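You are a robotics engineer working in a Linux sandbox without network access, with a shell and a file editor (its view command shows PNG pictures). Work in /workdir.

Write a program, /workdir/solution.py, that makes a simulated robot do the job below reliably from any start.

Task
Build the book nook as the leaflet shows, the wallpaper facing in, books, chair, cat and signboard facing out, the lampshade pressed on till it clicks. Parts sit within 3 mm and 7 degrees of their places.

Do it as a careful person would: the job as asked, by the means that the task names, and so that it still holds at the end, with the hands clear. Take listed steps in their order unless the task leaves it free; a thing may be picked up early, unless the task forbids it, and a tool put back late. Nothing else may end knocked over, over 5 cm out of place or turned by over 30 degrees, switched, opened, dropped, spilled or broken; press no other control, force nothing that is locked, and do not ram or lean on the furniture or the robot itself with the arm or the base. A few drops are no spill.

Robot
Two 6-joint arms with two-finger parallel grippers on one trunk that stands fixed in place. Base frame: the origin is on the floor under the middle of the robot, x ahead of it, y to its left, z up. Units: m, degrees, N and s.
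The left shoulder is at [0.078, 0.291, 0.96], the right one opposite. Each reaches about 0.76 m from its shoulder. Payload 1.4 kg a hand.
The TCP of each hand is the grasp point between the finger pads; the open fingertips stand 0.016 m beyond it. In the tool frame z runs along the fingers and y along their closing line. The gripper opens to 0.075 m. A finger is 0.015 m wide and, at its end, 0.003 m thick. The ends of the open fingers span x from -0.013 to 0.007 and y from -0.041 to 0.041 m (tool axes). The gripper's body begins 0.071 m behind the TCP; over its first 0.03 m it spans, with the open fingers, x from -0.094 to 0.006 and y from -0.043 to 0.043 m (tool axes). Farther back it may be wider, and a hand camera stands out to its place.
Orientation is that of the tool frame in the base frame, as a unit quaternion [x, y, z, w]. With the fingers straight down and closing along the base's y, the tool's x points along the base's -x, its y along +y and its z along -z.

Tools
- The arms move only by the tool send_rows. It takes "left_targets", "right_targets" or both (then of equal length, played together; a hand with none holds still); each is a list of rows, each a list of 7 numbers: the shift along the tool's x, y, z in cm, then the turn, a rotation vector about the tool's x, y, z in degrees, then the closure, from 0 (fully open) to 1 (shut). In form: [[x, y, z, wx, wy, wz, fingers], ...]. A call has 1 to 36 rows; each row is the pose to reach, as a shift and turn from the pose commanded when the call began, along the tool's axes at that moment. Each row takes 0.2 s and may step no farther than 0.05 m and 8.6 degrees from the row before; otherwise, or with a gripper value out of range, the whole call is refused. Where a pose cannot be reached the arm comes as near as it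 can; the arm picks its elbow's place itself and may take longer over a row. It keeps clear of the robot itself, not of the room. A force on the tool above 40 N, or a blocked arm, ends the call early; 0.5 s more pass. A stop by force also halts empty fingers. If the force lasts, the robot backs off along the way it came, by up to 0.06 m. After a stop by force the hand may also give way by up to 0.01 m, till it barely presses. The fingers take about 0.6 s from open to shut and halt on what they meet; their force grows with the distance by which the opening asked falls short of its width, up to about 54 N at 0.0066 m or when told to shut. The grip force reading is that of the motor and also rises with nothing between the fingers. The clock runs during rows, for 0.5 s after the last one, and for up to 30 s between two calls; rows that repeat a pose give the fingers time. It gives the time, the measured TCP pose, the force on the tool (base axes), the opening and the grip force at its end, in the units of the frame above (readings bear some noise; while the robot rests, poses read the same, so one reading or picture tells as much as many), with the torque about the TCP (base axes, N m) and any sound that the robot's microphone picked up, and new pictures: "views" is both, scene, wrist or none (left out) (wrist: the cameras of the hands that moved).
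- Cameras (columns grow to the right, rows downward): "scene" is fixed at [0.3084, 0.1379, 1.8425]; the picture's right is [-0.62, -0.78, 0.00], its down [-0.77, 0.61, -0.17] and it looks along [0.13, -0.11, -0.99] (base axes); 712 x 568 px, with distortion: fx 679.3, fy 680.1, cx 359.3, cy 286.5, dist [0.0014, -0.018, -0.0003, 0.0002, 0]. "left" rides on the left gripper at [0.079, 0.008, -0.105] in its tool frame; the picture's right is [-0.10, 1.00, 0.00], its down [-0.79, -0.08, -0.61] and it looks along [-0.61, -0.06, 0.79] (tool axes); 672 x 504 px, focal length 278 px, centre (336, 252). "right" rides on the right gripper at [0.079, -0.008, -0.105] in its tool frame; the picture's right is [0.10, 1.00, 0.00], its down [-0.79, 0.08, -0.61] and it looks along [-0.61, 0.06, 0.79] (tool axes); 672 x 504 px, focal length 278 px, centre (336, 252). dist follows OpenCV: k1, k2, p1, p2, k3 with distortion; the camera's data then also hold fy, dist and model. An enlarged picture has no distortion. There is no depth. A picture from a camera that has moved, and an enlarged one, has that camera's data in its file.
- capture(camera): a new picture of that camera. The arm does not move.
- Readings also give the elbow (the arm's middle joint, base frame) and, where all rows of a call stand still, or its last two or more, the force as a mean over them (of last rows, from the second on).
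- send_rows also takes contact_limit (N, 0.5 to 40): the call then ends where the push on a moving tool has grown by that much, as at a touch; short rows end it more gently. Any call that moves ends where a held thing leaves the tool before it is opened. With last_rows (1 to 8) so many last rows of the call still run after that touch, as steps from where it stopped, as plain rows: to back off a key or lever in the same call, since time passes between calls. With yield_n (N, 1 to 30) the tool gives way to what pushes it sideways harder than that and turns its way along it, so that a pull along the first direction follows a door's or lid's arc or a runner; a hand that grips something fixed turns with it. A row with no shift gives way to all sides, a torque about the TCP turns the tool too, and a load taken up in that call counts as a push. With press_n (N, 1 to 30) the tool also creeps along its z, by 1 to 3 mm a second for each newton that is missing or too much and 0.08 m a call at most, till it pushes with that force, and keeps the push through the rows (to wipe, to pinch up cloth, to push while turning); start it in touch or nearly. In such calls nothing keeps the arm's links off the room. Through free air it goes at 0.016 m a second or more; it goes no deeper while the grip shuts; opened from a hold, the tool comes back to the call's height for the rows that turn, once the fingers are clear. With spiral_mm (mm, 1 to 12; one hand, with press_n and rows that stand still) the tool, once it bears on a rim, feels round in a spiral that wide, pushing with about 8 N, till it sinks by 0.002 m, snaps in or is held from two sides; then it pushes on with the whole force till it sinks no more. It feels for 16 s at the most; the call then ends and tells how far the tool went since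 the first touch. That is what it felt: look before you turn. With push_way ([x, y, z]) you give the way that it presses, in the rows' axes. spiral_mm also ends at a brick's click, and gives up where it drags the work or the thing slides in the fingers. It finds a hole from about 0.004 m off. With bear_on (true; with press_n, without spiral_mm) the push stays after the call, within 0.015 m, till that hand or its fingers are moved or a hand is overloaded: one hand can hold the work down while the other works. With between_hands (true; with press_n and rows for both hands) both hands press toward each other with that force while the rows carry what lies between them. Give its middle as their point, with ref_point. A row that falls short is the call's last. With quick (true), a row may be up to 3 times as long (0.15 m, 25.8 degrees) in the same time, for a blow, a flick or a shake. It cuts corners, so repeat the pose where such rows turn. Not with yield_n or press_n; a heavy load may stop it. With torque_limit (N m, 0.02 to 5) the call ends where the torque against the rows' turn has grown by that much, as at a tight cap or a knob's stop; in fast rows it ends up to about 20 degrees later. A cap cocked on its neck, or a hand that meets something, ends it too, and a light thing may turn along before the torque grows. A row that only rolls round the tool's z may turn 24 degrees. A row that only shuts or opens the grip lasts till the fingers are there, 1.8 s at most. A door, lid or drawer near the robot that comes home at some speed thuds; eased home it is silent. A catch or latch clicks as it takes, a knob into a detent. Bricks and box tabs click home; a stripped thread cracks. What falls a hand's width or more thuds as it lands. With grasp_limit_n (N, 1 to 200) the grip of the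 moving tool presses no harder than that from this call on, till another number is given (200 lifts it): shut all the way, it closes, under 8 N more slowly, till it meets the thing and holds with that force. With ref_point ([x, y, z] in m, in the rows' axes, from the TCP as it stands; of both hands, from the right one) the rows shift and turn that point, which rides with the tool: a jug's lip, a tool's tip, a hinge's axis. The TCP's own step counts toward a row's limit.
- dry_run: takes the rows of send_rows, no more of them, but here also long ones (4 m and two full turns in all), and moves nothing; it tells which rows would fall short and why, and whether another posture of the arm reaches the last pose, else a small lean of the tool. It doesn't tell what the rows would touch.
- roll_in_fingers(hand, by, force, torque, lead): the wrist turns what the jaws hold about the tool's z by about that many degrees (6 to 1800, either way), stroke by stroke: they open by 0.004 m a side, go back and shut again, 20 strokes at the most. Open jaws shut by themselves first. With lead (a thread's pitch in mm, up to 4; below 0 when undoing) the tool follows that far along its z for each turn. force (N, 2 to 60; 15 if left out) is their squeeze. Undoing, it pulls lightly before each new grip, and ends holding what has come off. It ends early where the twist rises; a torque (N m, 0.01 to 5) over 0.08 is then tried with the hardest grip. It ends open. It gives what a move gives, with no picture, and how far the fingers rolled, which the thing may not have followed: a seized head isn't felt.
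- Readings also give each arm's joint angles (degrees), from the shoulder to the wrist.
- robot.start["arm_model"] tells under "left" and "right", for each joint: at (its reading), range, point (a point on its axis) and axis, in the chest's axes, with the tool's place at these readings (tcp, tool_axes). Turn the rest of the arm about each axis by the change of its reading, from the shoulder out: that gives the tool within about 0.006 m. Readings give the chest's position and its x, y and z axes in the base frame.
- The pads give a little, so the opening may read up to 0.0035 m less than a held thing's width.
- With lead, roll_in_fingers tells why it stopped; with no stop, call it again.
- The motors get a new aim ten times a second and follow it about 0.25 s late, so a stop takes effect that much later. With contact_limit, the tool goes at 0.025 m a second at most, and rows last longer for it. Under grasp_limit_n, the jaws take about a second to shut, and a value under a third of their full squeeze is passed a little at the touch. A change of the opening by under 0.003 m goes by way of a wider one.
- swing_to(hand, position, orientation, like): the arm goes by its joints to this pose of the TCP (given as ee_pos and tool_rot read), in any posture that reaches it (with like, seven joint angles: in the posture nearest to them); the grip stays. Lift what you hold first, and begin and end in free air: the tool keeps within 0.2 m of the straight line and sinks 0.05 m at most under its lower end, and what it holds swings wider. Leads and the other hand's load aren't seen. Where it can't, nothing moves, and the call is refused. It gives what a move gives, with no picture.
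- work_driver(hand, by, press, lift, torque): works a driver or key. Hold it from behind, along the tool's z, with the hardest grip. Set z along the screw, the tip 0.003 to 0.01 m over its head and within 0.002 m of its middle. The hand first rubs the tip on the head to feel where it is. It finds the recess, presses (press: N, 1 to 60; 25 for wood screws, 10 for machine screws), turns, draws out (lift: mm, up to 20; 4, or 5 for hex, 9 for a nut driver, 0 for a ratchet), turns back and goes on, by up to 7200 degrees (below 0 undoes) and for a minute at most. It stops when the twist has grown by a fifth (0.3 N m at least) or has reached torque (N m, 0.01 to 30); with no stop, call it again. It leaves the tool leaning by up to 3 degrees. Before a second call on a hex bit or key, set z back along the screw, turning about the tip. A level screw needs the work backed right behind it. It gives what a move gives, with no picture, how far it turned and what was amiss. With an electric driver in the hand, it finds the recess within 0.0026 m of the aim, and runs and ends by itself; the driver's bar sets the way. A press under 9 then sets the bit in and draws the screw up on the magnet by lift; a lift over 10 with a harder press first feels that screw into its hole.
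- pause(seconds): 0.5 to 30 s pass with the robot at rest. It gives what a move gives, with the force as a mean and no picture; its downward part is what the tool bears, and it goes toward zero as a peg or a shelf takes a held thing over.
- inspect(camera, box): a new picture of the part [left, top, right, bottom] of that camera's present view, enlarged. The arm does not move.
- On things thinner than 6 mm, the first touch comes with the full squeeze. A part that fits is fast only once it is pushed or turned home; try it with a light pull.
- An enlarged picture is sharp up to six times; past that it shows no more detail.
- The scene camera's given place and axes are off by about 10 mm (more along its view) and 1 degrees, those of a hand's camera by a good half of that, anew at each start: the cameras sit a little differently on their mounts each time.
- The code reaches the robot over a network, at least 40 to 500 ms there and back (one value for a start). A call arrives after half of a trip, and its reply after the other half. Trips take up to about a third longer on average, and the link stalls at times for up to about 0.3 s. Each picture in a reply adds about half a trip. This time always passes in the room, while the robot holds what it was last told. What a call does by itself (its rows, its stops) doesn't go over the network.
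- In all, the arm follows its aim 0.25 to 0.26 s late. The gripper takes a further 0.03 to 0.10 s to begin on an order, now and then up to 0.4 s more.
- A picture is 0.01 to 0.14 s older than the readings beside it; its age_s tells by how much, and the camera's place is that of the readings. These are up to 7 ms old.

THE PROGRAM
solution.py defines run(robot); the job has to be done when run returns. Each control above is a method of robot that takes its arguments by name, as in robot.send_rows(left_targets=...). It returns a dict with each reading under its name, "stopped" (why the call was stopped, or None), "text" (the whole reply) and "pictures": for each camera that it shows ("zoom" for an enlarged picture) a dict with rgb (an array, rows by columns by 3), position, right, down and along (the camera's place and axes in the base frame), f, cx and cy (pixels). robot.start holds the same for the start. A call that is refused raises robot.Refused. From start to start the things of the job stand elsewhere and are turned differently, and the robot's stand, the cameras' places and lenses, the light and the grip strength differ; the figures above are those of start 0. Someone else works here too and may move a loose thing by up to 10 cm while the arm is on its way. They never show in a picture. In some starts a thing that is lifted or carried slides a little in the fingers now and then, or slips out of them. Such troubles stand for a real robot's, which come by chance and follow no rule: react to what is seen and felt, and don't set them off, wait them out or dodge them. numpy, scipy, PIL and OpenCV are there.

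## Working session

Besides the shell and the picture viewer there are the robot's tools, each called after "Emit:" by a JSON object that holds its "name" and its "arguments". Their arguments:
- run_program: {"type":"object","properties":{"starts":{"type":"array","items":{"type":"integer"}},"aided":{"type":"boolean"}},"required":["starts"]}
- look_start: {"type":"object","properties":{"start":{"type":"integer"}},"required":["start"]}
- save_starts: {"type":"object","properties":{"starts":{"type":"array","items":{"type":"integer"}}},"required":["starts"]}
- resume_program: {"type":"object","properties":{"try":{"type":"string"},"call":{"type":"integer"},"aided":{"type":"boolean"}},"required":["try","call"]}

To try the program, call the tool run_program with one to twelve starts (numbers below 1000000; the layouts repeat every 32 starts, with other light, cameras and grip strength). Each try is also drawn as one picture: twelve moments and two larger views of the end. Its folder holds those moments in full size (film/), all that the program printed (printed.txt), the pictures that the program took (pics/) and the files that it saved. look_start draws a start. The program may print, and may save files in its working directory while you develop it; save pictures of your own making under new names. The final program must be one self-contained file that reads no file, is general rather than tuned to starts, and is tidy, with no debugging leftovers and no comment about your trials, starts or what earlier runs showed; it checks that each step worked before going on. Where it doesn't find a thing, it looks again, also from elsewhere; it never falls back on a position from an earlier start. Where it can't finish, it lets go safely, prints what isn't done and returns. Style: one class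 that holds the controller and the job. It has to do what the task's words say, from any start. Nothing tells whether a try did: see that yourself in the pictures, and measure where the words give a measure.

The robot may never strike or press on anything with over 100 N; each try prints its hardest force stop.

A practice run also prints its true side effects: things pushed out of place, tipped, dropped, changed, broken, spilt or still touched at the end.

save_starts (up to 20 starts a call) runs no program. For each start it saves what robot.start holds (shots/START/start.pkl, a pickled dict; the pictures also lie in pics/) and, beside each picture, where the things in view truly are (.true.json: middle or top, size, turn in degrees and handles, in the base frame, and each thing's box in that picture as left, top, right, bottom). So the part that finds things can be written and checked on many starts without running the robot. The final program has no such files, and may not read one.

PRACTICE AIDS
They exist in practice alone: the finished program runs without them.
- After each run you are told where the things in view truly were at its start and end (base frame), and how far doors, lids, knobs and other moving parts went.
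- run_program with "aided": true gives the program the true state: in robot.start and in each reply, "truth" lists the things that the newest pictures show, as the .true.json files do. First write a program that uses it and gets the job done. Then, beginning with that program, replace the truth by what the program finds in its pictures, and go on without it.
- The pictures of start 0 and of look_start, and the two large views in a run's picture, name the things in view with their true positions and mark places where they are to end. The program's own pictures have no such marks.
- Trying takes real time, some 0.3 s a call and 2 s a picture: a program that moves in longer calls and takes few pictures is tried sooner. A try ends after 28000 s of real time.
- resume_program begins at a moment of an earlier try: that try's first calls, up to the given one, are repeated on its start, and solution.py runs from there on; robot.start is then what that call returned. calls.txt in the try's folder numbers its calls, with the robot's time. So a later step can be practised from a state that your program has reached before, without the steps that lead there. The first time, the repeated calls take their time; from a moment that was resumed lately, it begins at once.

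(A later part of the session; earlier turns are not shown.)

```bash
cd /workdir && sed -n 400,760p src/job.py
```

```text
                  + self.reach_table(handle.kind, berths @ handle.relative, handle.kind.costs < np.inf))
        costs = 4 + np.minimum(slides.min((0, 2)), 20 * DETOUR)
        costs += [np.linalg.norm(to_vector(inv(self.home) @ berth) * (10, 10, 0, 0, 0, 1.5)) for berth in berths]
        costs[0] = np.inf if homeward else 0
        for wall in [handle] if homeward else [wall for wall in walls if wall is not handle]:
            kind = wall.kind
            puts = kind.by_family(self.hold_costs(wall, self.site @ kind.seat, self.nook(wall, self.site), False))
            takes = kind.by_family(self.reach_table(kind, berths @ wall.relative, kind.coarse) + kind.costs / 2)
            costs += np.minimum((takes + puts[:, None]).min((0, 2)), 10 * DETOUR)
        near = [part for part in self.parts[:self.parts.index(handle)] if not part.seated
                and math.dist(part.pose[:3, 3], rack.pose[:3, 3]) < 0.25]

        def total(k):
            there = [Body(one.shape, berths[k] @ inv(rack.pose) @ one.pose, one.name) for one in [rack] + walls]
            bodies = {body.name: body for body in self.bodies() + there}
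            return costs[k] + sum(min(self.hold_costs(part, bodies[part.name].pose, [
                body for body in bodies.values() if body.name != part.name]).min(), 8 * DETOUR) for part in near)

        order, tried = list(np.argsort(costs)), []
        while order and len(tried) < 7:
            tried.append(order[0])
            order = [k for k in order if math.dist(berths[k][:3, 3], berths[tried[-1]][:3, 3]) > 45 * MM]
        return berths[min(tried, key=total)]

    def choose_spot(self, part, site):
        """A free place on the table to which a part can be taken now, and from there to its seat later."""
        kind, yaws = part.kind, np.arange(0, 360 / part.kind.symmetry, 30) if part.kind.symmetry else [0]
        spots = np.array([upright(x, y, TABLE_Z, yaw * RAD) for x in np.arange(0.28, 0.64, 0.03)
                          for y in np.arange(-0.5, 0.72, 0.03) for yaw in yaws])
        base = kind.cloud * (1, 1, 0)
        spots = spots[inside(self.mat, corners_at(spots, kind.shape)).min(1) > 12 * MM]
        free = Room(self.bodies([part]) + self.lane(self.floor, site) + self.lane(self.rack, self.home)).clearance(spots, base)
        spots, free = spots[free > 17 * MM], free[free > 17 * MM]
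        now, later = self.bodies([part]), self.outlook(part, site)
        takes = kind.by_family(self.hold_costs(part, part.pose, now))
        puts = kind.by_family(self.hold_costs(part, site @ kind.seat, later, False))

        def total(first, second):
            return (takes[:, None] + first).min((0, 2)) + (puts[:, None] + second).min((0, 2))

        table = kind.by_family(self.reach_table(kind, spots, kind.coarse))
        extra = 2 * np.linalg.norm(spots[:, :3, 3] - part.pose[:3, 3], axis=1) + 40 * (MARGINS[-1] - free)
        rough, best = total(table, table) + extra, (np.inf, None)
        for k in np.argsort(rough)[:40]:
            if rough[k] + 1 < best[0]:
                first, second = (kind.by_family(self.hold_costs(part, spots[k], others, False))[:, None] for others in (now, later))
                best = min(best, (total(first, second)[0] + extra[k], spots[k]), key=lambda entry: entry[0])
        return best

    # ------------------------------------------------------------ moving

    def hand_cloud(self, arm, gap):
        cloud = [finger_cloud(round(gap, 3)), palm_cloud(round(gap, 3))]
        if arm.load:
            cloud.append(apply(arm.load.relative, arm.load.kind.cloud))
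        return np.concatenate(cloud)

    def check(self, arm):
        if arm.load and arm.gap < max(arm.held_gap - 3 * MM, 1.5 * MM):
            part, arm.load = arm.load, None
            raise Trouble(f"the {part.name} left the hand", part)
        if arm.hitch:
            raise Trouble(f"the {arm.side} arm stopped: {arm.hitch}")

    def go(self, arm, target, step=0.012):
        arm.go(target, step)
        self.check(arm)

    def push(self, arm, thing, stations, point=(0, 0, 0), step=0.003):
        """Takes a held thing through poses, pressing down on each with a force at a point of the thing."""
        arm.push([(at @ inv(thing.relative), -force * UP) for at, force in stations], apply(thing.relative, point), step)
        self.check(arm)

    def travel(self, arm, target, gap=None):
        """Takes the hand and its load to a pose in free air; the other arm makes room."""
        self.park(*[other for other in self.arms if other is not arm])
        self.move(arm, state_of(target, arm), gap)

    def move(self, arm, goal, gap=None):
        if arm.adrift:
            arm.swing(arm.forward(arm.angles + arm.lag))
        cloud = self.hand_cloud(arm, max(gap or 0, arm.gap))
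        way = find_way(arm, Room(self.bodies([arm.load]), TABLE_Z), cloud, state_of(arm.pose, arm), goal)
        if way is None:
            raise Trouble(f"there is no free way for the {arm.side} hand")
        arm.follow(way, closure=None if gap is None else 1 - gap / OPEN)
        self.check(arm)

    def park(self, *arms):
        for arm in arms:
            if math.dist(arm.pose[:3, 3], arm.rest[:3]) > 0.06:
                self.move(arm, arm.rest)

    # ------------------------------------------------------------ handling

    def sight(self, arm, thing):
        """Finds a thing anew from close by, before it is taken."""
        view = self.picture(arm, self.outline(arm, thing), 40)
        if thing.parent:
            self.see(arm, view, thing.parent, spread(10, 0, 0, 4))
        if not self.see(arm, view, thing, spread(5, 0, 0, 4 * bool(thing.kind.symmetry))):
            raise Trouble(f"the {thing.name} is not where it was", thing)

    def look(self, arm, part):
        """Finds the part in the hand, the floor plate and what the part is to stand on, all in one view."""
        view = self.picture(arm, self.outline(arm, part), 90)
        if not self.see(arm, view, self.floor, spread(4, 0, 0, 2), spread(20, 0, 0, 6)):
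            raise Trouble("the floor plate is not where it was", self.floor)
        for name in part.kind.on:
            self.see(arm, view, self.things[name])
        part.loosen(spread(0.1, 0.1, 0.2, 0.1 * bool(part.kind.symmetry)))
        self.see(arm, view, part, spread(2.5, 2.5, 6, 3 * bool(part.kind.symmetry)))

    def rise(self, tool, thing):
        """How far the hand must go up from a pose in which it holds a thing for the fingers to clear it."""
        return max(apply(thing.pose, thing.shape.corners)[:, 2].max() - apply(tool, FINGER_END)[:, 2].min(), 0) + 13 * MM

    def take(self, arm, thing, k):
        """Grips a thing with one of its holds."""
        kind, grip, hold = thing.kind, thing.kind.grips[k], thing.kind.holds[k]
        planned, narrow = thing.pose @ hold, min(kind.spans[k] + 2 * SLACK, OPEN)
        free = room_costs(arm, planned[None], np.array([narrow]), thing.body, self.bodies([thing]))[1][0]
        self.travel(arm, shift(z=self.rise(planned, thing)) @ planned, min(narrow + np.clip(free - 4 * MM, 0, 8 * MM), OPEN))
        self.sight(arm, thing)
        if math.dist(planned[:3, 3], (thing.pose @ hold)[:3, 3]) > 8 * MM:
            raise Trouble(f"the {thing.name} has moved")
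        self.go(arm, thing.pose @ hold)
        self.see(arm, self.picture(arm, self.outline(arm, thing), 40), thing)
        if math.dist(arm.pose[:3, 3], (thing.pose @ hold)[:3, 3]) > 2 * MM:
            self.go(arm, thing.pose @ hold)
        if thing is self.floor:
            arm.push([(thing.pose @ hold, -2 * UP)], TIP, 0.003)
        arm.set_gap(0)
        if not max(grip.width - 5 * MM, 1.5 * MM) < arm.gap < grip.width + 4 * MM:
            arm.set_gap(narrow)
            self.go(arm, shift(z=self.rise(arm.pose, thing)) @ arm.pose)
            raise Trouble(f"the fingers missed the {thing.name}")
        arm.load, arm.held_gap, thing.seated = thing, arm.gap, False
        thing.hand_over(arm)
        closing = turn(2, grip.heading * RAD)[:3, 1]
        closing, point = thing.relative[:3, :3] @ closing, apply(thing.relative, grip.point)
        square = from_vector(np.r_[0, 0, 0, math.asin(np.linalg.norm(np.cross(closing, (0, 1, 0)))) * unit(np.cross(closing, (0, 1, 0)))])
        thing.local = shift(point[0], 0, point[2]) @ square @ shift(*-point) @ thing.local
        thing.loosen(np.array([0.4 + abs(grip.skew) / 12, 0.8, 0.4, 15, 20, 15]) * MM, thing.relative[:3, :3].T)

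    def lift(self, arm, part):
        self.go(arm, shift(z=24 * MM) @ arm.pose)
        self.see(arm, self.picture(arm, self.outline(arm, part), 20), part, spread(2.5, 2.5, 6, 3 * bool(part.kind.symmetry)))

    def best_turn(self, arm, part, at):
        """Of the turns of the held part that look the same, the one that is easiest to put at this pose."""
        tools = at @ part.kind.turns @ inv(part.relative)
        gaps = np.full(len(tools), round(arm.gap + 2 * SLACK - MM, 3))
        room = room_costs(arm, tools, gaps, Body(part.shape, at), self.bodies([part]))[0]
        return part.kind.turns[np.argmin(np.minimum(room, 20) + reach_costs(arm, tools, RISE))]

    def let_go(self, arm, parent):
        """Opens the hand without a jolt and takes it up and clear."""
        thing, arm.load = arm.load, None
        arm.relax()
        thing.hand_over(parent)
        arm.set_gap(arm.gap + 2 * SLACK)
        self.go(arm, shift(z=self.rise(arm.pose, thing)) @ arm.pose)

    def set_down(self, arm, spot):
        """Stands the held part on the table."""
        part = arm.load
        tool = spot @ self.best_turn(arm, part, spot) @ inv(part.relative)
        self.travel(arm, shift(z=20 * MM) @ tool)
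        self.push(arm, part, [(tool @ part.relative, 1.5)], step=0.005)
        self.let_go(arm, None)
        part.settle()
        self.sight(arm, part)

    def stow(self, part, spot):
        cost, arm, k = self.transfer(part, spot, self.bodies([part]))
        if cost == np.inf:
            raise Trouble(f"the {part.name} is out of reach")
        self.take(arm, part, k)
        self.lift(arm, part)
        self.set_down(arm, spot)

    def slide(self, board, handle, goal):
        """Slides the floor plate or a rack over the table, holding it by a handle that stands on it."""
        there = goal @ inv(board.pose) @ handle.pose
        costs = self.hold_costs(handle, handle.pose, self.bodies([handle]))
        costs += [reach_costs(arm, there @ handle.kind.holds, RISE) for arm in self.arms]
        side, k = np.unravel_index(np.argmin(costs), costs.shape)
        if costs[side, k] == np.inf:
            raise Trouble(f"the {board.name} is out of reach")
        arm, place, aim = self.arms[side], handle.relative, goal
        self.take(arm, handle, k)
        if handle is not board:
            board.put(arm, handle.relative @ inv(place), spread(2, 1, 1, 1))
        for _ in range(3):
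            self.push(arm, board, [(board.pose, 1), (aim, 1)], step=0.006)
            board.loosen(spread(3, 1, 1.5, 2))
            if not self.see(arm, self.picture(arm, self.outline(arm, board)), board, spread(20, 0, 0, 8)):
                break
            if not is_off(board.pose, goal, 5, 3):
                break
            aim = aim @ from_vector(np.clip(to_vector(inv(board.pose) @ goal), -spread(20, 0, 0, 8), spread(20, 0, 0, 8)))
        board.hand_over(None)
        self.let_go(arm, None if handle is board else board)
        board.settle()
        if handle is not board:
            handle.put(board, place, spread(0.4, 0.2, 1, 0.3))
        self.sight(arm, board)

    # ------------------------------------------------------------ mounting

    def line_up(self, arm, part, place, within):
        """Brings the held part to a pose just above its seat, coming down anew until it is close enough."""
        for attempt in range(3):
            if attempt:
                self.go(arm, shift(z=12 * MM) @ place() @ inv(part.relative))
            self.go(arm, place() @ inv(part.relative), 0.007)
            self.look(arm, part)
            if math.dist(part.pose[:2, 3], place()[:2, 3]) < within:
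                return

    def height(self, part):
        return apply(inv(self.seat(part)), part.pose[:3, 3])[2]

    def onto_pegs(self, arm, part, seat):
        """Lowers a part over its pegs."""
        self.line_up(arm, part, lambda: seat() @ shift(z=PEG * MM + 3 * MM), 1.3 * MM)
        self.push(arm, part, [(seat(), 3)])

    def into_slots(self, arm, part, seat):
        """Sets a plate down aslant just short of its slots, draws it across till it drops in, and rights it."""
        side = 1 if part.name.endswith("wall") else -1

        def at(across, height, slant, swing=0.0):
            return (seat() @ shift(0, side * across * MM, (height - TAB) * MM) @ turn(2, swing * RAD)
                    @ turn(0, -side * slant * RAD) @ shift(z=TAB * MM))

        self.line_up(arm, part, lambda: at(-1.6, TAB + 3, 6), 1.3 * MM)
        self.push(arm, part, [(at(-1.6, 7, 6), 0.5), (at(3, 6, 6), 1), (at(5, 5, 6, 2), 1), (at(6, 5, 6, -2), 1),
                              (at(4, 3, 3, 2), 1.5), (at(2, 1, 0, -1), 2), (at(0, 0, -0.5), 4), (at(0, 0, 0), 4)],
                  (0, 0, -TAB * MM), 1.2 * MM)

    def onto_tabs(self, arm, part, seat):
        """Draws the low end of a slanting beam over one wall's tab, and then the other end over the other's."""
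        def at(along, height, slant):
            return seat() @ shift((along - 75) * MM, 0, height * MM) @ turn(1, -slant * RAD) @ shift(75 * MM)

        self.line_up(arm, part, lambda: at(-2, 11, 3), 1.3 * MM)
        self.push(arm, part, [(at(-2, 6, 3), 0.5), (at(6, 3, 3), 1), (at(3, 2, 0), 1.5), (at(-8, 2, -1), 1.5),
                              (at(3, 0, 0), 3), (at(0, 0, 0), 4)], step=1.2 * MM)

    def click(self, arm, part):
        """Presses the lampshade harder and harder till it clicks."""
        for force in (7, 12, 18, 25):
            if "click" not in arm.reply["text"]:
                self.push(arm, part, [(part.pose, force)])
        return "click" in arm.reply["text"]

    def mount(self, arm, part):
        """Sets the held part into its seat and lets go of it."""
        turned = self.best_turn(arm, part, self.seat(part))
        over = shift(0, 13 * MM * part.name.endswith("wall"), part.kind.depth + 15 * MM)
        way = self.into_slots if part.name in RACKED else self.onto_tabs if part.name.endswith("beam") else self.onto_pegs
        self.travel(arm, self.seat(part) @ over @ turned @ inv(part.relative))
        self.look(arm, part)
        for offset in (0, 0, 1.5, -1.5, 0, 3, -3):
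            aside = shift(*offset * MM * unit(arm.pose[:3, 0] * (1, 1, 0)))
            way(arm, part, lambda: aside @ self.seat(part) @ turned)
            clicked = part.name == "lampshade" and self.click(arm, part)
            self.floor.loosen(spread(0.4, 0, 0, 0.2))
            self.look(arm, part)
            if clicked or part.name != "lampshade" and self.height(part) < 0.45 * part.kind.depth:
                self.let_go(arm, self.floor)
                return self.approve(arm, part)
            self.go(arm, shift(z=12 * MM) @ arm.pose)
        raise Trouble(f"the {part.name} does not go into its seat")

    def approve(self, arm, part):
        """Checks that a part has stayed in its seat."""
        free = bool(part.kind.symmetry)
        turned = min(part.kind.turns, key=lambda T: abs(yaw_of(inv(part.pose) @ self.seat(part) @ T)))
        part.put(self.floor, inv(self.floor.pose) @ self.seat(part) @ turned, spread(0.5, 0.15, 0.5, 0.8 * free + 0.05))
        view = self.picture(arm, self.outline(arm, part), 90)
        self.see(arm, view, self.floor, spread(4, 0, 0, 2))
        if not self.see(arm, view, part, spread(3, 3, 5, 5 * free), enough=0.5):
            raise Trouble(f"the {part.name} is not seen in its seat", part)
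        miss = to_vector(inv(self.floor.pose @ part.kind.seat @ turned) @ part.pose)
        part.seated = np.linalg.norm(miss[:3]) < 2.5 * MM and np.linalg.norm(miss[3:5 + free]) < 5 * RAD

    # ------------------------------------------------------------ the order of work

    def prepare(self):
        """One step toward having the floor plate in easy reach and all parts where they can be had later."""
        if self.site is None:
            self.home = self.rack.pose
            self.site = self.choose_site()
            self.berth = self.choose_berth(False)
        if is_off(self.rack.pose, self.berth, 10, 6):
            return self.slide(self.rack, self.things["clock wall"], self.berth)
        if is_off(self.floor.pose, self.site, 12, 6):
            options = [(*self.choose_spot(thing, self.site), thing) for thing in self.in_lane(self.site) if thing in self.parts]
            if not options:
                return self.slide(self.floor, self.floor, self.site)
            cost, spot, part = min(options, key=lambda option: option[0])
            if cost == np.inf:
                raise Trouble("there is no room for the floor plate")
            return self.stow(part, spot)
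        for part in self.parts:
            if not part.parent and self.hold_costs(part, part.pose, self.outlook(part, self.floor.pose)).min() > DETOUR:
                if self.hold_costs(part, part.pose, self.bodies([part])).min() < DETOUR:
                    return self.stow(part, self.choose_spot(part, self.floor.pose)[1])
        self.ready = True

    def step(self):
        """Does the next thing that has to be done."""
        part = next(part for part in self.parts if not part.seated)
        if isinstance(part.parent, Arm):
            return self.mount(part.parent, part)
        if self.unsure:
            return self.examine(self.things[min(self.unsure)])
        if not self.ready:
            return self.prepare()
        if part.name == "clock wall" and is_off(self.rack.pose, self.home, 44, 26):
            return self.slide(self.rack, part, self.choose_berth(True))
        cost, arm, k = self.transfer(part, self.seat(part), self.bodies([part]))
        if cost > DETOUR + 2 and not part.parent:
            detour, spot = self.choose_spot(part, self.floor.pose)
            if detour + 3 < cost:
                return self.stow(part, spot)
        if cost == np.inf:
            raise Trouble(f"the {part.name} is out of reach")
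        self.take(arm, part, k)
        self.lift(arm, part)
        self.mount(arm, part)

    def recover(self, lost):
        """Backs off after a trouble and finds out how things stand."""
        if lost:
            lost.parent, lost.local = None, None
        for arm in self.arms:
            if math.dist(arm.pose[:3, 3], arm.rest[:3]) > 0.06:
                arm.go(shift(z=20 * MM) @ arm.pose)
        self.review()

    def build(self):
        self.get_to_know()
        troubles, lost = 0, []
        while not all(part.seated for part in self.parts):
            try:
                if lost:
                    self.recover(lost.pop())
                self.step()
            except (Trouble, self.robot.Refused) as trouble:
                troubles, lost = troubles + 1, [getattr(trouble, "lost", None)]
                if troubles > MOST_TROUBLES:
                    raise
        self.park(*self.arms)


def run(robot):
    BookNook(robot).build()
```

```bash
cd /workdir && cat src/geom.py src/arm.py src/belief.py
```

```text
import functools
import itertools
import math
from types import SimpleNamespace

import cv2
import numpy as np
from scipy.spatial import ConvexHull
from scipy.spatial.transform import Rotation

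RAD = math.pi / 180
MM = 0.001
UP = np.array([0.0, 0.0, 1.0])


def pose(rotation=None, position=(0, 0, 0)):
    T = np.eye(4)
    if rotation is not None:
        T[:3, :3] = rotation
    T[:3, 3] = position
    return T


def shift(x=0.0, y=0.0, z=0.0):
    return pose(None, (x, y, z))


def turn(axis, angle):
    c, s = math.cos(angle), math.sin(angle)
    i, j = (axis + 1) % 3, (axis + 2) % 3
    T = np.eye(4)
    T[i, i], T[i, j], T[j, i], T[j, j] = c, -s, s, c
    return T


def upright(x, y, z, yaw):
    return shift(x, y, z) @ turn(2, yaw)


def inv(T):
    return pose(T[:3, :3].T, -T[:3, :3].T @ T[:3, 3])


def apply(T, points):
    return np.asarray(points) @ T[:3, :3].T + T[:3, 3]


def from_vector(v):
    """Pose from a shift and a rotation vector."""
    return pose(cv2.Rodrigues(np.array(v[3:6], float))[0], v[:3])


def from_vectors(vectors):
    poses = np.tile(np.eye(4), (len(vectors), 1, 1))
    poses[:, :3, 3] = vectors[:, :3]
    if vectors.shape[1] > 3:
        poses[:, :3, :3] = Rotation.from_rotvec(vectors[:, 3:]).as_matrix()
    return poses


def to_vector(T):
    return np.r_[T[:3, 3], Rotation.from_matrix(T[:3, :3]).as_rotvec()]


def blend(A, B, s):
    return A @ from_vector(s * to_vector(inv(A) @ B))


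def yaw_of(T):
    return math.atan2(T[1, 0], T[0, 0])


def tilt_of(T):
    return math.acos(min(1.0, T[2, 2]))


def wrap(angle):
    return (angle + math.pi) % (2 * math.pi) - math.pi


def is_off(A, B, millimetres, degrees):
    """Whether two poses differ by more than this, seen from above."""
    return math.dist(A[:2, 3], B[:2, 3]) > millimetres * MM or abs(yaw_of(inv(A) @ B)) > degrees * RAD


def unit(v):
    return v / np.maximum(np.linalg.norm(v, axis=-1, keepdims=True), 1e-12)


def tool_pose(position, heading, lean):
    """Fingers down and leaning toward the heading; the closing line stays level."""
    return shift(*position) @ turn(2, heading) @ turn(1, math.pi - lean)


# ---------------------------------------------------------------- the arms

SHOULDER, UPPER, FOREARM, FOREARM_RISE, WRIST = 0.02, 0.264, 0.245, 0.06, 0.0737
HAND = np.array([0.044, 0, 0.1666])
OPEN = 0.075
STIFFNESS = np.array([80, 80, 80, 10, 10, 10])
ROW = np.array([100, 100, 100, 1 / RAD, 1 / RAD, 1 / RAD])


def eased(count):
    """Shares of a way that begins and ends slowly."""
    shares = np.arange(1, count + 1) / count
    return shares - 0.45 * np.sin(2 * math.pi * shares) / (2 * math.pi)


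def finger_shape(gap):
    """The two fingers as the hand's camera sees them, in the tool frame."""
    levels = [(16, -5.6, -0.4, 2.2), (-9.5, -27.3, 0.2, 6.9), (-42, -59.6, 2.9, 20.2)]
    rings = [np.array([(x, gap / MM / 2 + y, z) for x in (back, 6.5) for y in ys]) for z, back, *ys in levels]
    shape = Shape([Solid(np.r_[a, b] * (1, side, 1), BLACK) for side in (-1, 1) for a, b in zip(rings, rings[1:])])
    real = shape.edges[:, :2, 2].max(1) - np.minimum(shape.edges[:, :2, 2].min(1), 0) > 5 * MM
    shape.edges, shape.crease = shape.edges[real], np.zeros(real.sum(), bool)
    return shape


PALM = Shape([box((-97, 8), (-66, 66), (-88, -43), BLACK, False),
              lathe([(30, -197), (30, -88)], UNKNOWN, (-44, 0), 8, False),
              box((-125, -15), (-30, 30), (-197, -137), UNKNOWN, False)])


class Arm:
    """One arm: its kinematics, its readings, the pose it was told and the pose it is believed to have."""

    def __init__(self, robot, side, belief):
        self.robot, self.side, self.belief = robot, side, belief
        left = side == "left"
        self.signs = np.array([-1, 1, 1, 1, -1, -1.0]) if left else np.ones(6)
        self.base = np.array([0.06, 0.3 if left else -0.3, 0.96])
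        ends = np.array(robot.start["arm_model"][side]["range"]).T
        self.limits = np.sort([self.own_angles(end) for end in ends], axis=0)
        self.keys = [side + " joints", side + " slop"]
        self.eye_keys = self.keys + [side + " eye"]
        self.forget()
        self.angles = self.own_angles(robot.start[side + "_joint angles"])
        self.aim = self.forward(self.angles)
        self.slack, self.closure, self.load, self.held_gap = np.zeros(3), 0.0, None, 0.0
        self.hitch, self.adrift = None, False
        self.rest = np.array([0.045, 0.535, 1.02, 94 * RAD, 0.05]) * ((1, 1, 1, 1, 1) if left else (1, -1, 1, -1, 1))
        self.lag, self.friction = np.zeros(6), np.array([0.2, 0.55, 0.55, 0.35, 0.2, 0.2]) * RAD
        self.note(robot.start)
        self.lens, self.balance = View(robot.start["pictures"][side]), None
        self.mount = inv(self.forward(self.angles)) @ self.lens.given

    def forget(self):
        """Back to what is known beforehand of the joints' offsets, sag and backlash and of the camera's mount."""
        self.belief.reset(self.side + " joints", np.r_[np.full(6, 2 * RAD), np.full(3, 0.03), np.full(3, 0.15 * RAD),
                                                       np.full(3, 0.5 * MM)])
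        self.belief.reset(self.side + " slop", np.full(6, 0.12 * RAD))
        self.belief.reset(self.side + " eye", spread(6, 6, 0.6, 0.6))

    def own_angles(self, reading):
        return (np.array(reading)[[0, 1, 3, 4, 5, 6]] - (0, 0, 0, 0, 90, 0)) * RAD * self.signs

    def forward(self, q):
        pitches = np.cumsum(q[1:4])
        s, c = np.sin(pitches), np.cos(pitches)
        out = SHOULDER + UPPER * s[0] + FOREARM * s[1] - FOREARM_RISE * c[1] + WRIST * s[2]
        up = UPPER * c[0] + FOREARM * c[1] + FOREARM_RISE * s[1] + WRIST * c[2]
        T = turn(2, q[0]) @ turn(1, pitches[2]) @ turn(0, q[4]) @ turn(2, q[5])
        T[:3, 3] = self.base + (out * math.cos(q[0]), out * math.sin(q[0]), up) + T[:3, :3] @ HAND
        return T

    def solve(self, poses):
        """Joint angles for one or many poses, and the room that is left: to the joints' ends and to full stretch."""
        R = poses[..., :3, :3]
        wrist = poses[..., :3, 3] - R @ HAND - self.base
        azimuth = np.arctan2(wrist[..., 1], wrist[..., 0])
        c, s = np.cos(azimuth)[..., None], np.sin(azimuth)[..., None]
        out, side = c * R[..., 0, :] + s * R[..., 1, :], c * R[..., 1, :] - s * R[..., 0, :]
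        pitch = np.arctan2(out[..., 2], R[..., 2, 2]) % (2 * math.pi)
        r = np.hypot(wrist[..., 0], wrist[..., 1]) - SHOULDER - WRIST * np.sin(pitch)
        h = wrist[..., 2] - WRIST * np.cos(pitch)
        lower = math.hypot(FOREARM, FOREARM_RISE)
        bend = np.arccos(np.clip((r * r + h * h - UPPER ** 2 - lower ** 2) / (2 * UPPER * lower), -1, 1))
        shoulder = np.arctan2(r, h) - np.arctan2(lower * np.sin(bend), UPPER + lower * np.cos(bend))
        elbow = bend + math.atan2(FOREARM_RISE, FOREARM)
        q = np.stack([azimuth, shoulder, elbow, pitch - shoulder - elbow, -np.arcsin(np.clip(side[..., 2], -1, 1)),
                      np.arctan2(side[..., 0], side[..., 1])], -1)
        return q, np.minimum(q - self.limits[0], self.limits[1] - q).min(-1), UPPER + lower - np.hypot(r, h)

    def error(self, q):
        """How far the links stand from the motors' readings, by the joints' offsets and their sag."""
        values = self.belief[self.side + " joints"]
        fore = q[..., 1] + q[..., 2]
        wrist = 0.1 * np.sin(fore + q[..., 3])
        elbow = wrist + 1.6 * (FOREARM * np.sin(fore) - FOREARM_RISE * np.cos(fore))
        none = np.zeros_like(fore)
        sag = np.stack([none, elbow + 0.69 * np.sin(q[..., 1]), elbow, wrist, none, none], -1)
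        return values[:6] + sag * np.r_[0, values[6:9], 0, 0]

    @property
    def pose(self):
        values = self.belief[self.side + " joints"]
        q = self.angles + self.error(self.angles) + self.belief[self.side + " slop"]
        q[[0, 4, 5]] += values[9:12] * self.slack
        T = self.forward(q)
        T[:3, 3] += values[12:]
        return T

    @property
    def camera(self):
        return self.pose @ self.mount @ from_vector(self.belief[self.side + " eye"])

    @property
    def bodies(self):
        at = self.pose
        return [Body(finger_shape(self.gap), at), Body(PALM, at)]

    def motor_angles(self, poses):
        """The readings at which the tool will truly have these poses, if it goes there from where it is."""
        values, slop = self.belief[self.side + " joints"], self.belief[self.side + " slop"]
        q = self.solve(shift(*-values[12:]) @ poses)[0]
        q = q - self.error(q - self.error(q))
        q -= slop * np.exp(-np.abs(q - self.angles) / (2 * RAD))
        step = (q - self.angles)[..., [0, 4, 5]] - values[9:12] * self.slack
        q[..., [0, 4, 5]] -= values[9:12] * np.clip(self.slack + step / (0.1 * RAD), -1, 1)
        return q

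    def note(self, reply):
        """Takes the readings of a reply; the tool's place makes the joint angles finer."""
        self.reply, self.gap = reply, reply[self.side + "_finger_gap"]
        coarse = self.own_angles(reply[self.side + "_joint angles"])
        tool = pose(Rotation.from_quat(reply[self.side + "_tool_rot"]).as_matrix(), reply[self.side + "_ee_pos"])

        def misses(q):
            return np.r_[(q - coarse) / (0.05 * RAD), slight(inv(tool) @ self.forward(q)) / spread(0.1, 0.1, 0.06, 0.06)]

        slope = np.array([(misses(coarse + 1e-5 * way) - misses(coarse)) / 1e-5 for way in np.eye(6)]).T
        self.take_angles(coarse - np.linalg.lstsq(slope, misses(coarse), rcond=None)[0])

    def take_angles(self, angles):
        step, self.angles = angles - self.angles, angles
        self.slack = np.clip(self.slack + step[[0, 4, 5]] / (0.1 * RAD), -1, 1)
        kept = np.exp(-np.abs(step) / (2 * RAD) - min(0.1, np.abs(step).max() / (2 * RAD)))
        self.belief.fade(self.side + " slop", kept, 0.12 * RAD * np.sqrt(1 - kept ** 2))

    def send(self, aims, closure=None, **options):
        """Plays rows to these poses, which are given as the motors read them."""
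        self.closure = self.closure if closure is None else closure
        for first in range(0, len(aims), 36):
            rows = [[*(to_vector(inv(self.aim) @ aim) * ROW).tolist(), self.closure] for aim in aims[first:first + 36]]
            self.note(self.robot.send_rows(**{self.side + "_targets": rows}, **options))
            self.aim = aims[first + len(rows) - 1]
            self.hitch = self.reply["stopped"] or ("out of reach" in self.reply["text"] and "out of reach")
            if self.hitch:
                self.aim, self.adrift = self.forward(self.angles + self.lag), True
                break
        return not self.hitch

    def swing(self, aim):
        self.note(self.robot.swing_to(hand=self.side, position=aim[:3, 3].tolist(),
                                      orientation=Rotation.from_matrix(aim[:3, :3]).as_quat().tolist()))
        self.aim, self.hitch, self.adrift = aim, None, False

    def lead(self, q, coming_from):
        """By how much the joints' aims must lead on the way to these angles, for their friction."""
        return self.lag + self.friction * np.clip((q - coming_from) / (0.12 * RAD), -1, 1)

    def bend(self, q, force, point):
        """By how much more they must lead to push with this force, at a point given in the tool's frame."""
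        slope = [(apply(self.forward(q + 1e-5 * way), point) - apply(self.forward(q), point)) / 1e-5 for way in np.eye(6)]
        return np.array(slope) @ force / STIFFNESS

    def play(self, angles, **options):
        """Sends rows to these aims of the joints, with more rows where a step is too long."""
        rows, last = [], self.aim
        for aim in map(self.forward, angles):
            way = to_vector(inv(last) @ aim)
            count = math.ceil(max(np.linalg.norm(way[:3]) / 0.045, np.linalg.norm(way[3:]) / (8.3 * RAD), 1e-6))
            rows += [blend(last, aim, (k + 1) / count) for k in range(count)]
            last = aim
        return self.send(rows, **options)

    def learn_lag(self, coming_from):
        """After a move through free air, the joints that went far tell how much they trail their aim."""
        way = self.angles - coming_from
        miss = (self.solve(self.aim)[0] - self.angles - self.lag - self.friction * np.sign(way))
        miss = np.where(np.abs(way) > 0.5 * RAD, np.clip(miss, -RAD, RAD), 0)
        self.lag = np.clip(self.lag + 0.4 * miss, -0.8 * RAD, 0.8 * RAD)
        self.friction = np.clip(self.friction + 0.15 * miss * np.sign(way), 0.1 * RAD, RAD)

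    def go(self, target, step=0.012):
        """A straight move through free air to a true pose."""
        start, here = self.angles, self.pose
        way = to_vector(inv(here) @ target)
        shares = eased(2 + math.ceil(max(np.linalg.norm(way[:3]) / step, np.linalg.norm(way[3:]) / (4 * RAD))))
        angles = self.motor_angles(np.array([blend(here, target, share) for share in np.r_[0, shares]]))
        if self.play(angles + self.lead(angles[-1], start)):
            self.learn_lag(start)

    def follow(self, states, **options):
        """Goes through free air along these states, one in each row."""
        angles = np.r_[[self.angles], self.motor_angles(poses_of(states))]
        before = angles[np.maximum(np.arange(len(angles)) - 2, 0)]
        if self.play((angles + self.lead(angles, before))[1:], **options):
            self.learn_lag(before[-1])

    def push(self, stations, point, step):
        """Goes through true poses, each with the force that a point, given in the tool's frame, is to bear down with."""
        poses, forces = [self.pose], [np.zeros(3)]
        for target, force in stations:
            here, felt = poses[-1], forces[-1]
            turned = np.linalg.norm(to_vector(inv(here) @ target)[3:])
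            count = math.ceil(max(math.dist(apply(here, point), apply(target, point)) / step, 0.06 * turned / step,
                                  math.dist(felt, force) / 3, 1))
            poses += [blend(here, target, (k + 1) / count) for k in range(count)]
            forces += [felt + (force - felt) * (k + 1) / count for k in range(count)]
        angles, deeper = (self.motor_angles(shift(z=-depth) @ np.array(poses)) for depth in (0, 1.5 * MM))
        before = angles[np.maximum(np.arange(len(angles)) - 2, 0)] + angles - deeper
        self.play(angles + self.lead(angles, before) + [self.bend(q, force, point) for q, force in zip(angles, forces)])

    def relax(self):
        """Takes back all push, so that the hand stays where it is when it lets go."""
        aim, slack = self.solve(self.aim)[0], self.angles + self.lag
        self.play([(aim + slack) / 2, slack])

    def set_gap(self, gap, **options):
        return self.send([self.aim], float(np.clip(1 - gap / OPEN, 0, 1)), **options)

    def inspect(self, box):
        picture = self.robot.inspect(camera=self.side, box=box)["pictures"]["zoom"]
        self.take_angles(self.solve(View(picture).given @ inv(self.mount))[0])
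        return picture


class SceneCamera:
    """The fixed camera."""

    def __init__(self, robot, belief):
        self.robot, self.belief, self.eye_keys = robot, belief, ["scene eye"]
        self.lens = View(robot.start["pictures"]["scene"])
        self.balance = None
        self.forget()

    def forget(self):
        self.belief.reset("scene eye", spread(10, 16, 1, 1))

    @property
    def camera(self):
        return self.lens.given @ from_vector(self.belief["scene eye"])

    def inspect(self, box):
        return self.robot.inspect(camera="scene", box=box)["pictures"]["zoom"]


# ---------------------------------------------------------------- what is known of the places

def slight(T):
    """Shift and rotation vector of a pose that is nearly none."""
    return np.array([*T[:3, 3], (T[2, 1] - T[1, 2]) / 2, (T[0, 2] - T[2, 0]) / 2, (T[1, 0] - T[0, 1]) / 2])


def spread(level, height, tilt, yaw):
    """Six deviations from millimetres and degrees."""
    return np.array([level * MM, level * MM, height * MM, tilt * RAD, tilt * RAD, yaw * RAD])


class Belief:
    """One Kalman filter over the errors of the arms, the cameras and the things' poses, in named blocks."""

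    def __init__(self):
        self.blocks, self.mean, self.covariance = {}, np.zeros(0), np.zeros((0, 0))

    def __getitem__(self, key):
        return self.mean[self.blocks[key]]

    def reset(self, key, deviations):
        if key not in self.blocks:
            self.blocks[key] = slice(len(self.mean), len(self.mean) + len(deviations))
            self.mean = np.pad(self.mean, (0, len(deviations)))
            self.covariance = np.pad(self.covariance, (0, len(deviations)))
        self.fade(key, np.zeros(len(deviations)), deviations)

    def fade(self, key, kept, deviations, axes=None):
        """Keeps these shares of a block's values and adds new errors of these sizes, along these axes."""
        block, root = self.blocks[key], (np.eye(len(kept)) if axes is None else axes) * deviations
        self.mean[block] *= kept
        self.covariance[block] *= np.reshape(kept, (-1, 1))
        self.covariance[:, block] *= kept
        self.covariance[block, block] += root @ root.T

    def linear(self, function, keys):
        """A pose that depends on these blocks, and its derivative in its own frame."""
        T = function()
        back, slope = inv(T), np.zeros((6, len(self.mean)))
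        for key in set(keys):
            for i in range(self.blocks[key].start, self.blocks[key].stop):
                self.mean[i] += 1e-5
                slope[:, i] = slight(back @ function()) / 1e-5
                self.mean[i] -= 1e-5
        return T, slope

    def variance(self, slope):
        return slope @ self.covariance @ slope.T

    def replace(self, key, slope):
        """Makes a block the error of a pose with this derivative."""
        block, cross, own = self.blocks[key], slope @ self.covariance, self.variance(slope)
        self.mean[block] = 0
        self.covariance[block], self.covariance[:, block] = cross, cross.T
        self.covariance[block, block] = own

    def learn(self, slope, information, pull):
        """Takes in a measurement, given as its information matrix and that matrix times its value."""
        cross = self.covariance @ slope.T
        gain = cross @ np.linalg.inv(np.eye(len(slope)) + information @ slope @ cross)
        self.mean += gain @ pull
        self.covariance -= gain @ information @ cross.T
        self.covariance = (self.covariance + self.covariance.T) / 2


class Thing:
    """A thing of the kit where it is believed to be: on the table, on another thing or in a hand."""

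    def __init__(self, kind, belief):
        self.kind, self.name, self.shape, self.belief = kind, kind.name, kind.shape, belief
        self.parent, self.local, self.seated = None, None, False
        belief.reset(self.name, np.ones(6))

    @property
    def known(self):
        return self.local is not None and getattr(self.parent, "known", True)

    @property
    def keys(self):
        return [self.name] + (self.parent.keys if self.parent else [])

    @property
    def relative(self):
        return self.local @ from_vector(self.belief[self.name])

    @property
    def pose(self):
        return self.parent.pose @ self.relative if self.parent else self.relative

    @property
    def body(self):
        return Body(self.shape, self.pose, self.name)

    def put(self, parent, local, deviations):
        """Starts afresh from a pose in the parent's frame."""
        self.parent, self.local = parent, local
        self.belief.reset(self.name, deviations)

    def hand_over(self, parent):
        """Changes the parent, and keeps the pose and all that is known of it."""
        local, slope = self.belief.linear(lambda: inv(parent.pose) @ self.pose if parent else self.pose,
                                          self.keys + (parent.keys if parent else []))
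        self.parent, self.local = parent, local
        self.belief.replace(self.name, slope)

    def loosen(self, deviations, axes=np.eye(3)):
        self.belief.fade(self.name, np.ones(6), deviations, np.kron(np.eye(2), axes))

    def settle(self):
        """Takes the thing to stand on the table, under the place where it is."""
        at = self.pose
        self.put(None, upright(*at[:2, 3], TABLE_Z - self.shape.low[2], yaw_of(at)),
                 spread(2, 0.3, 0.05, 2 if self.kind.symmetry else 0.05))
```

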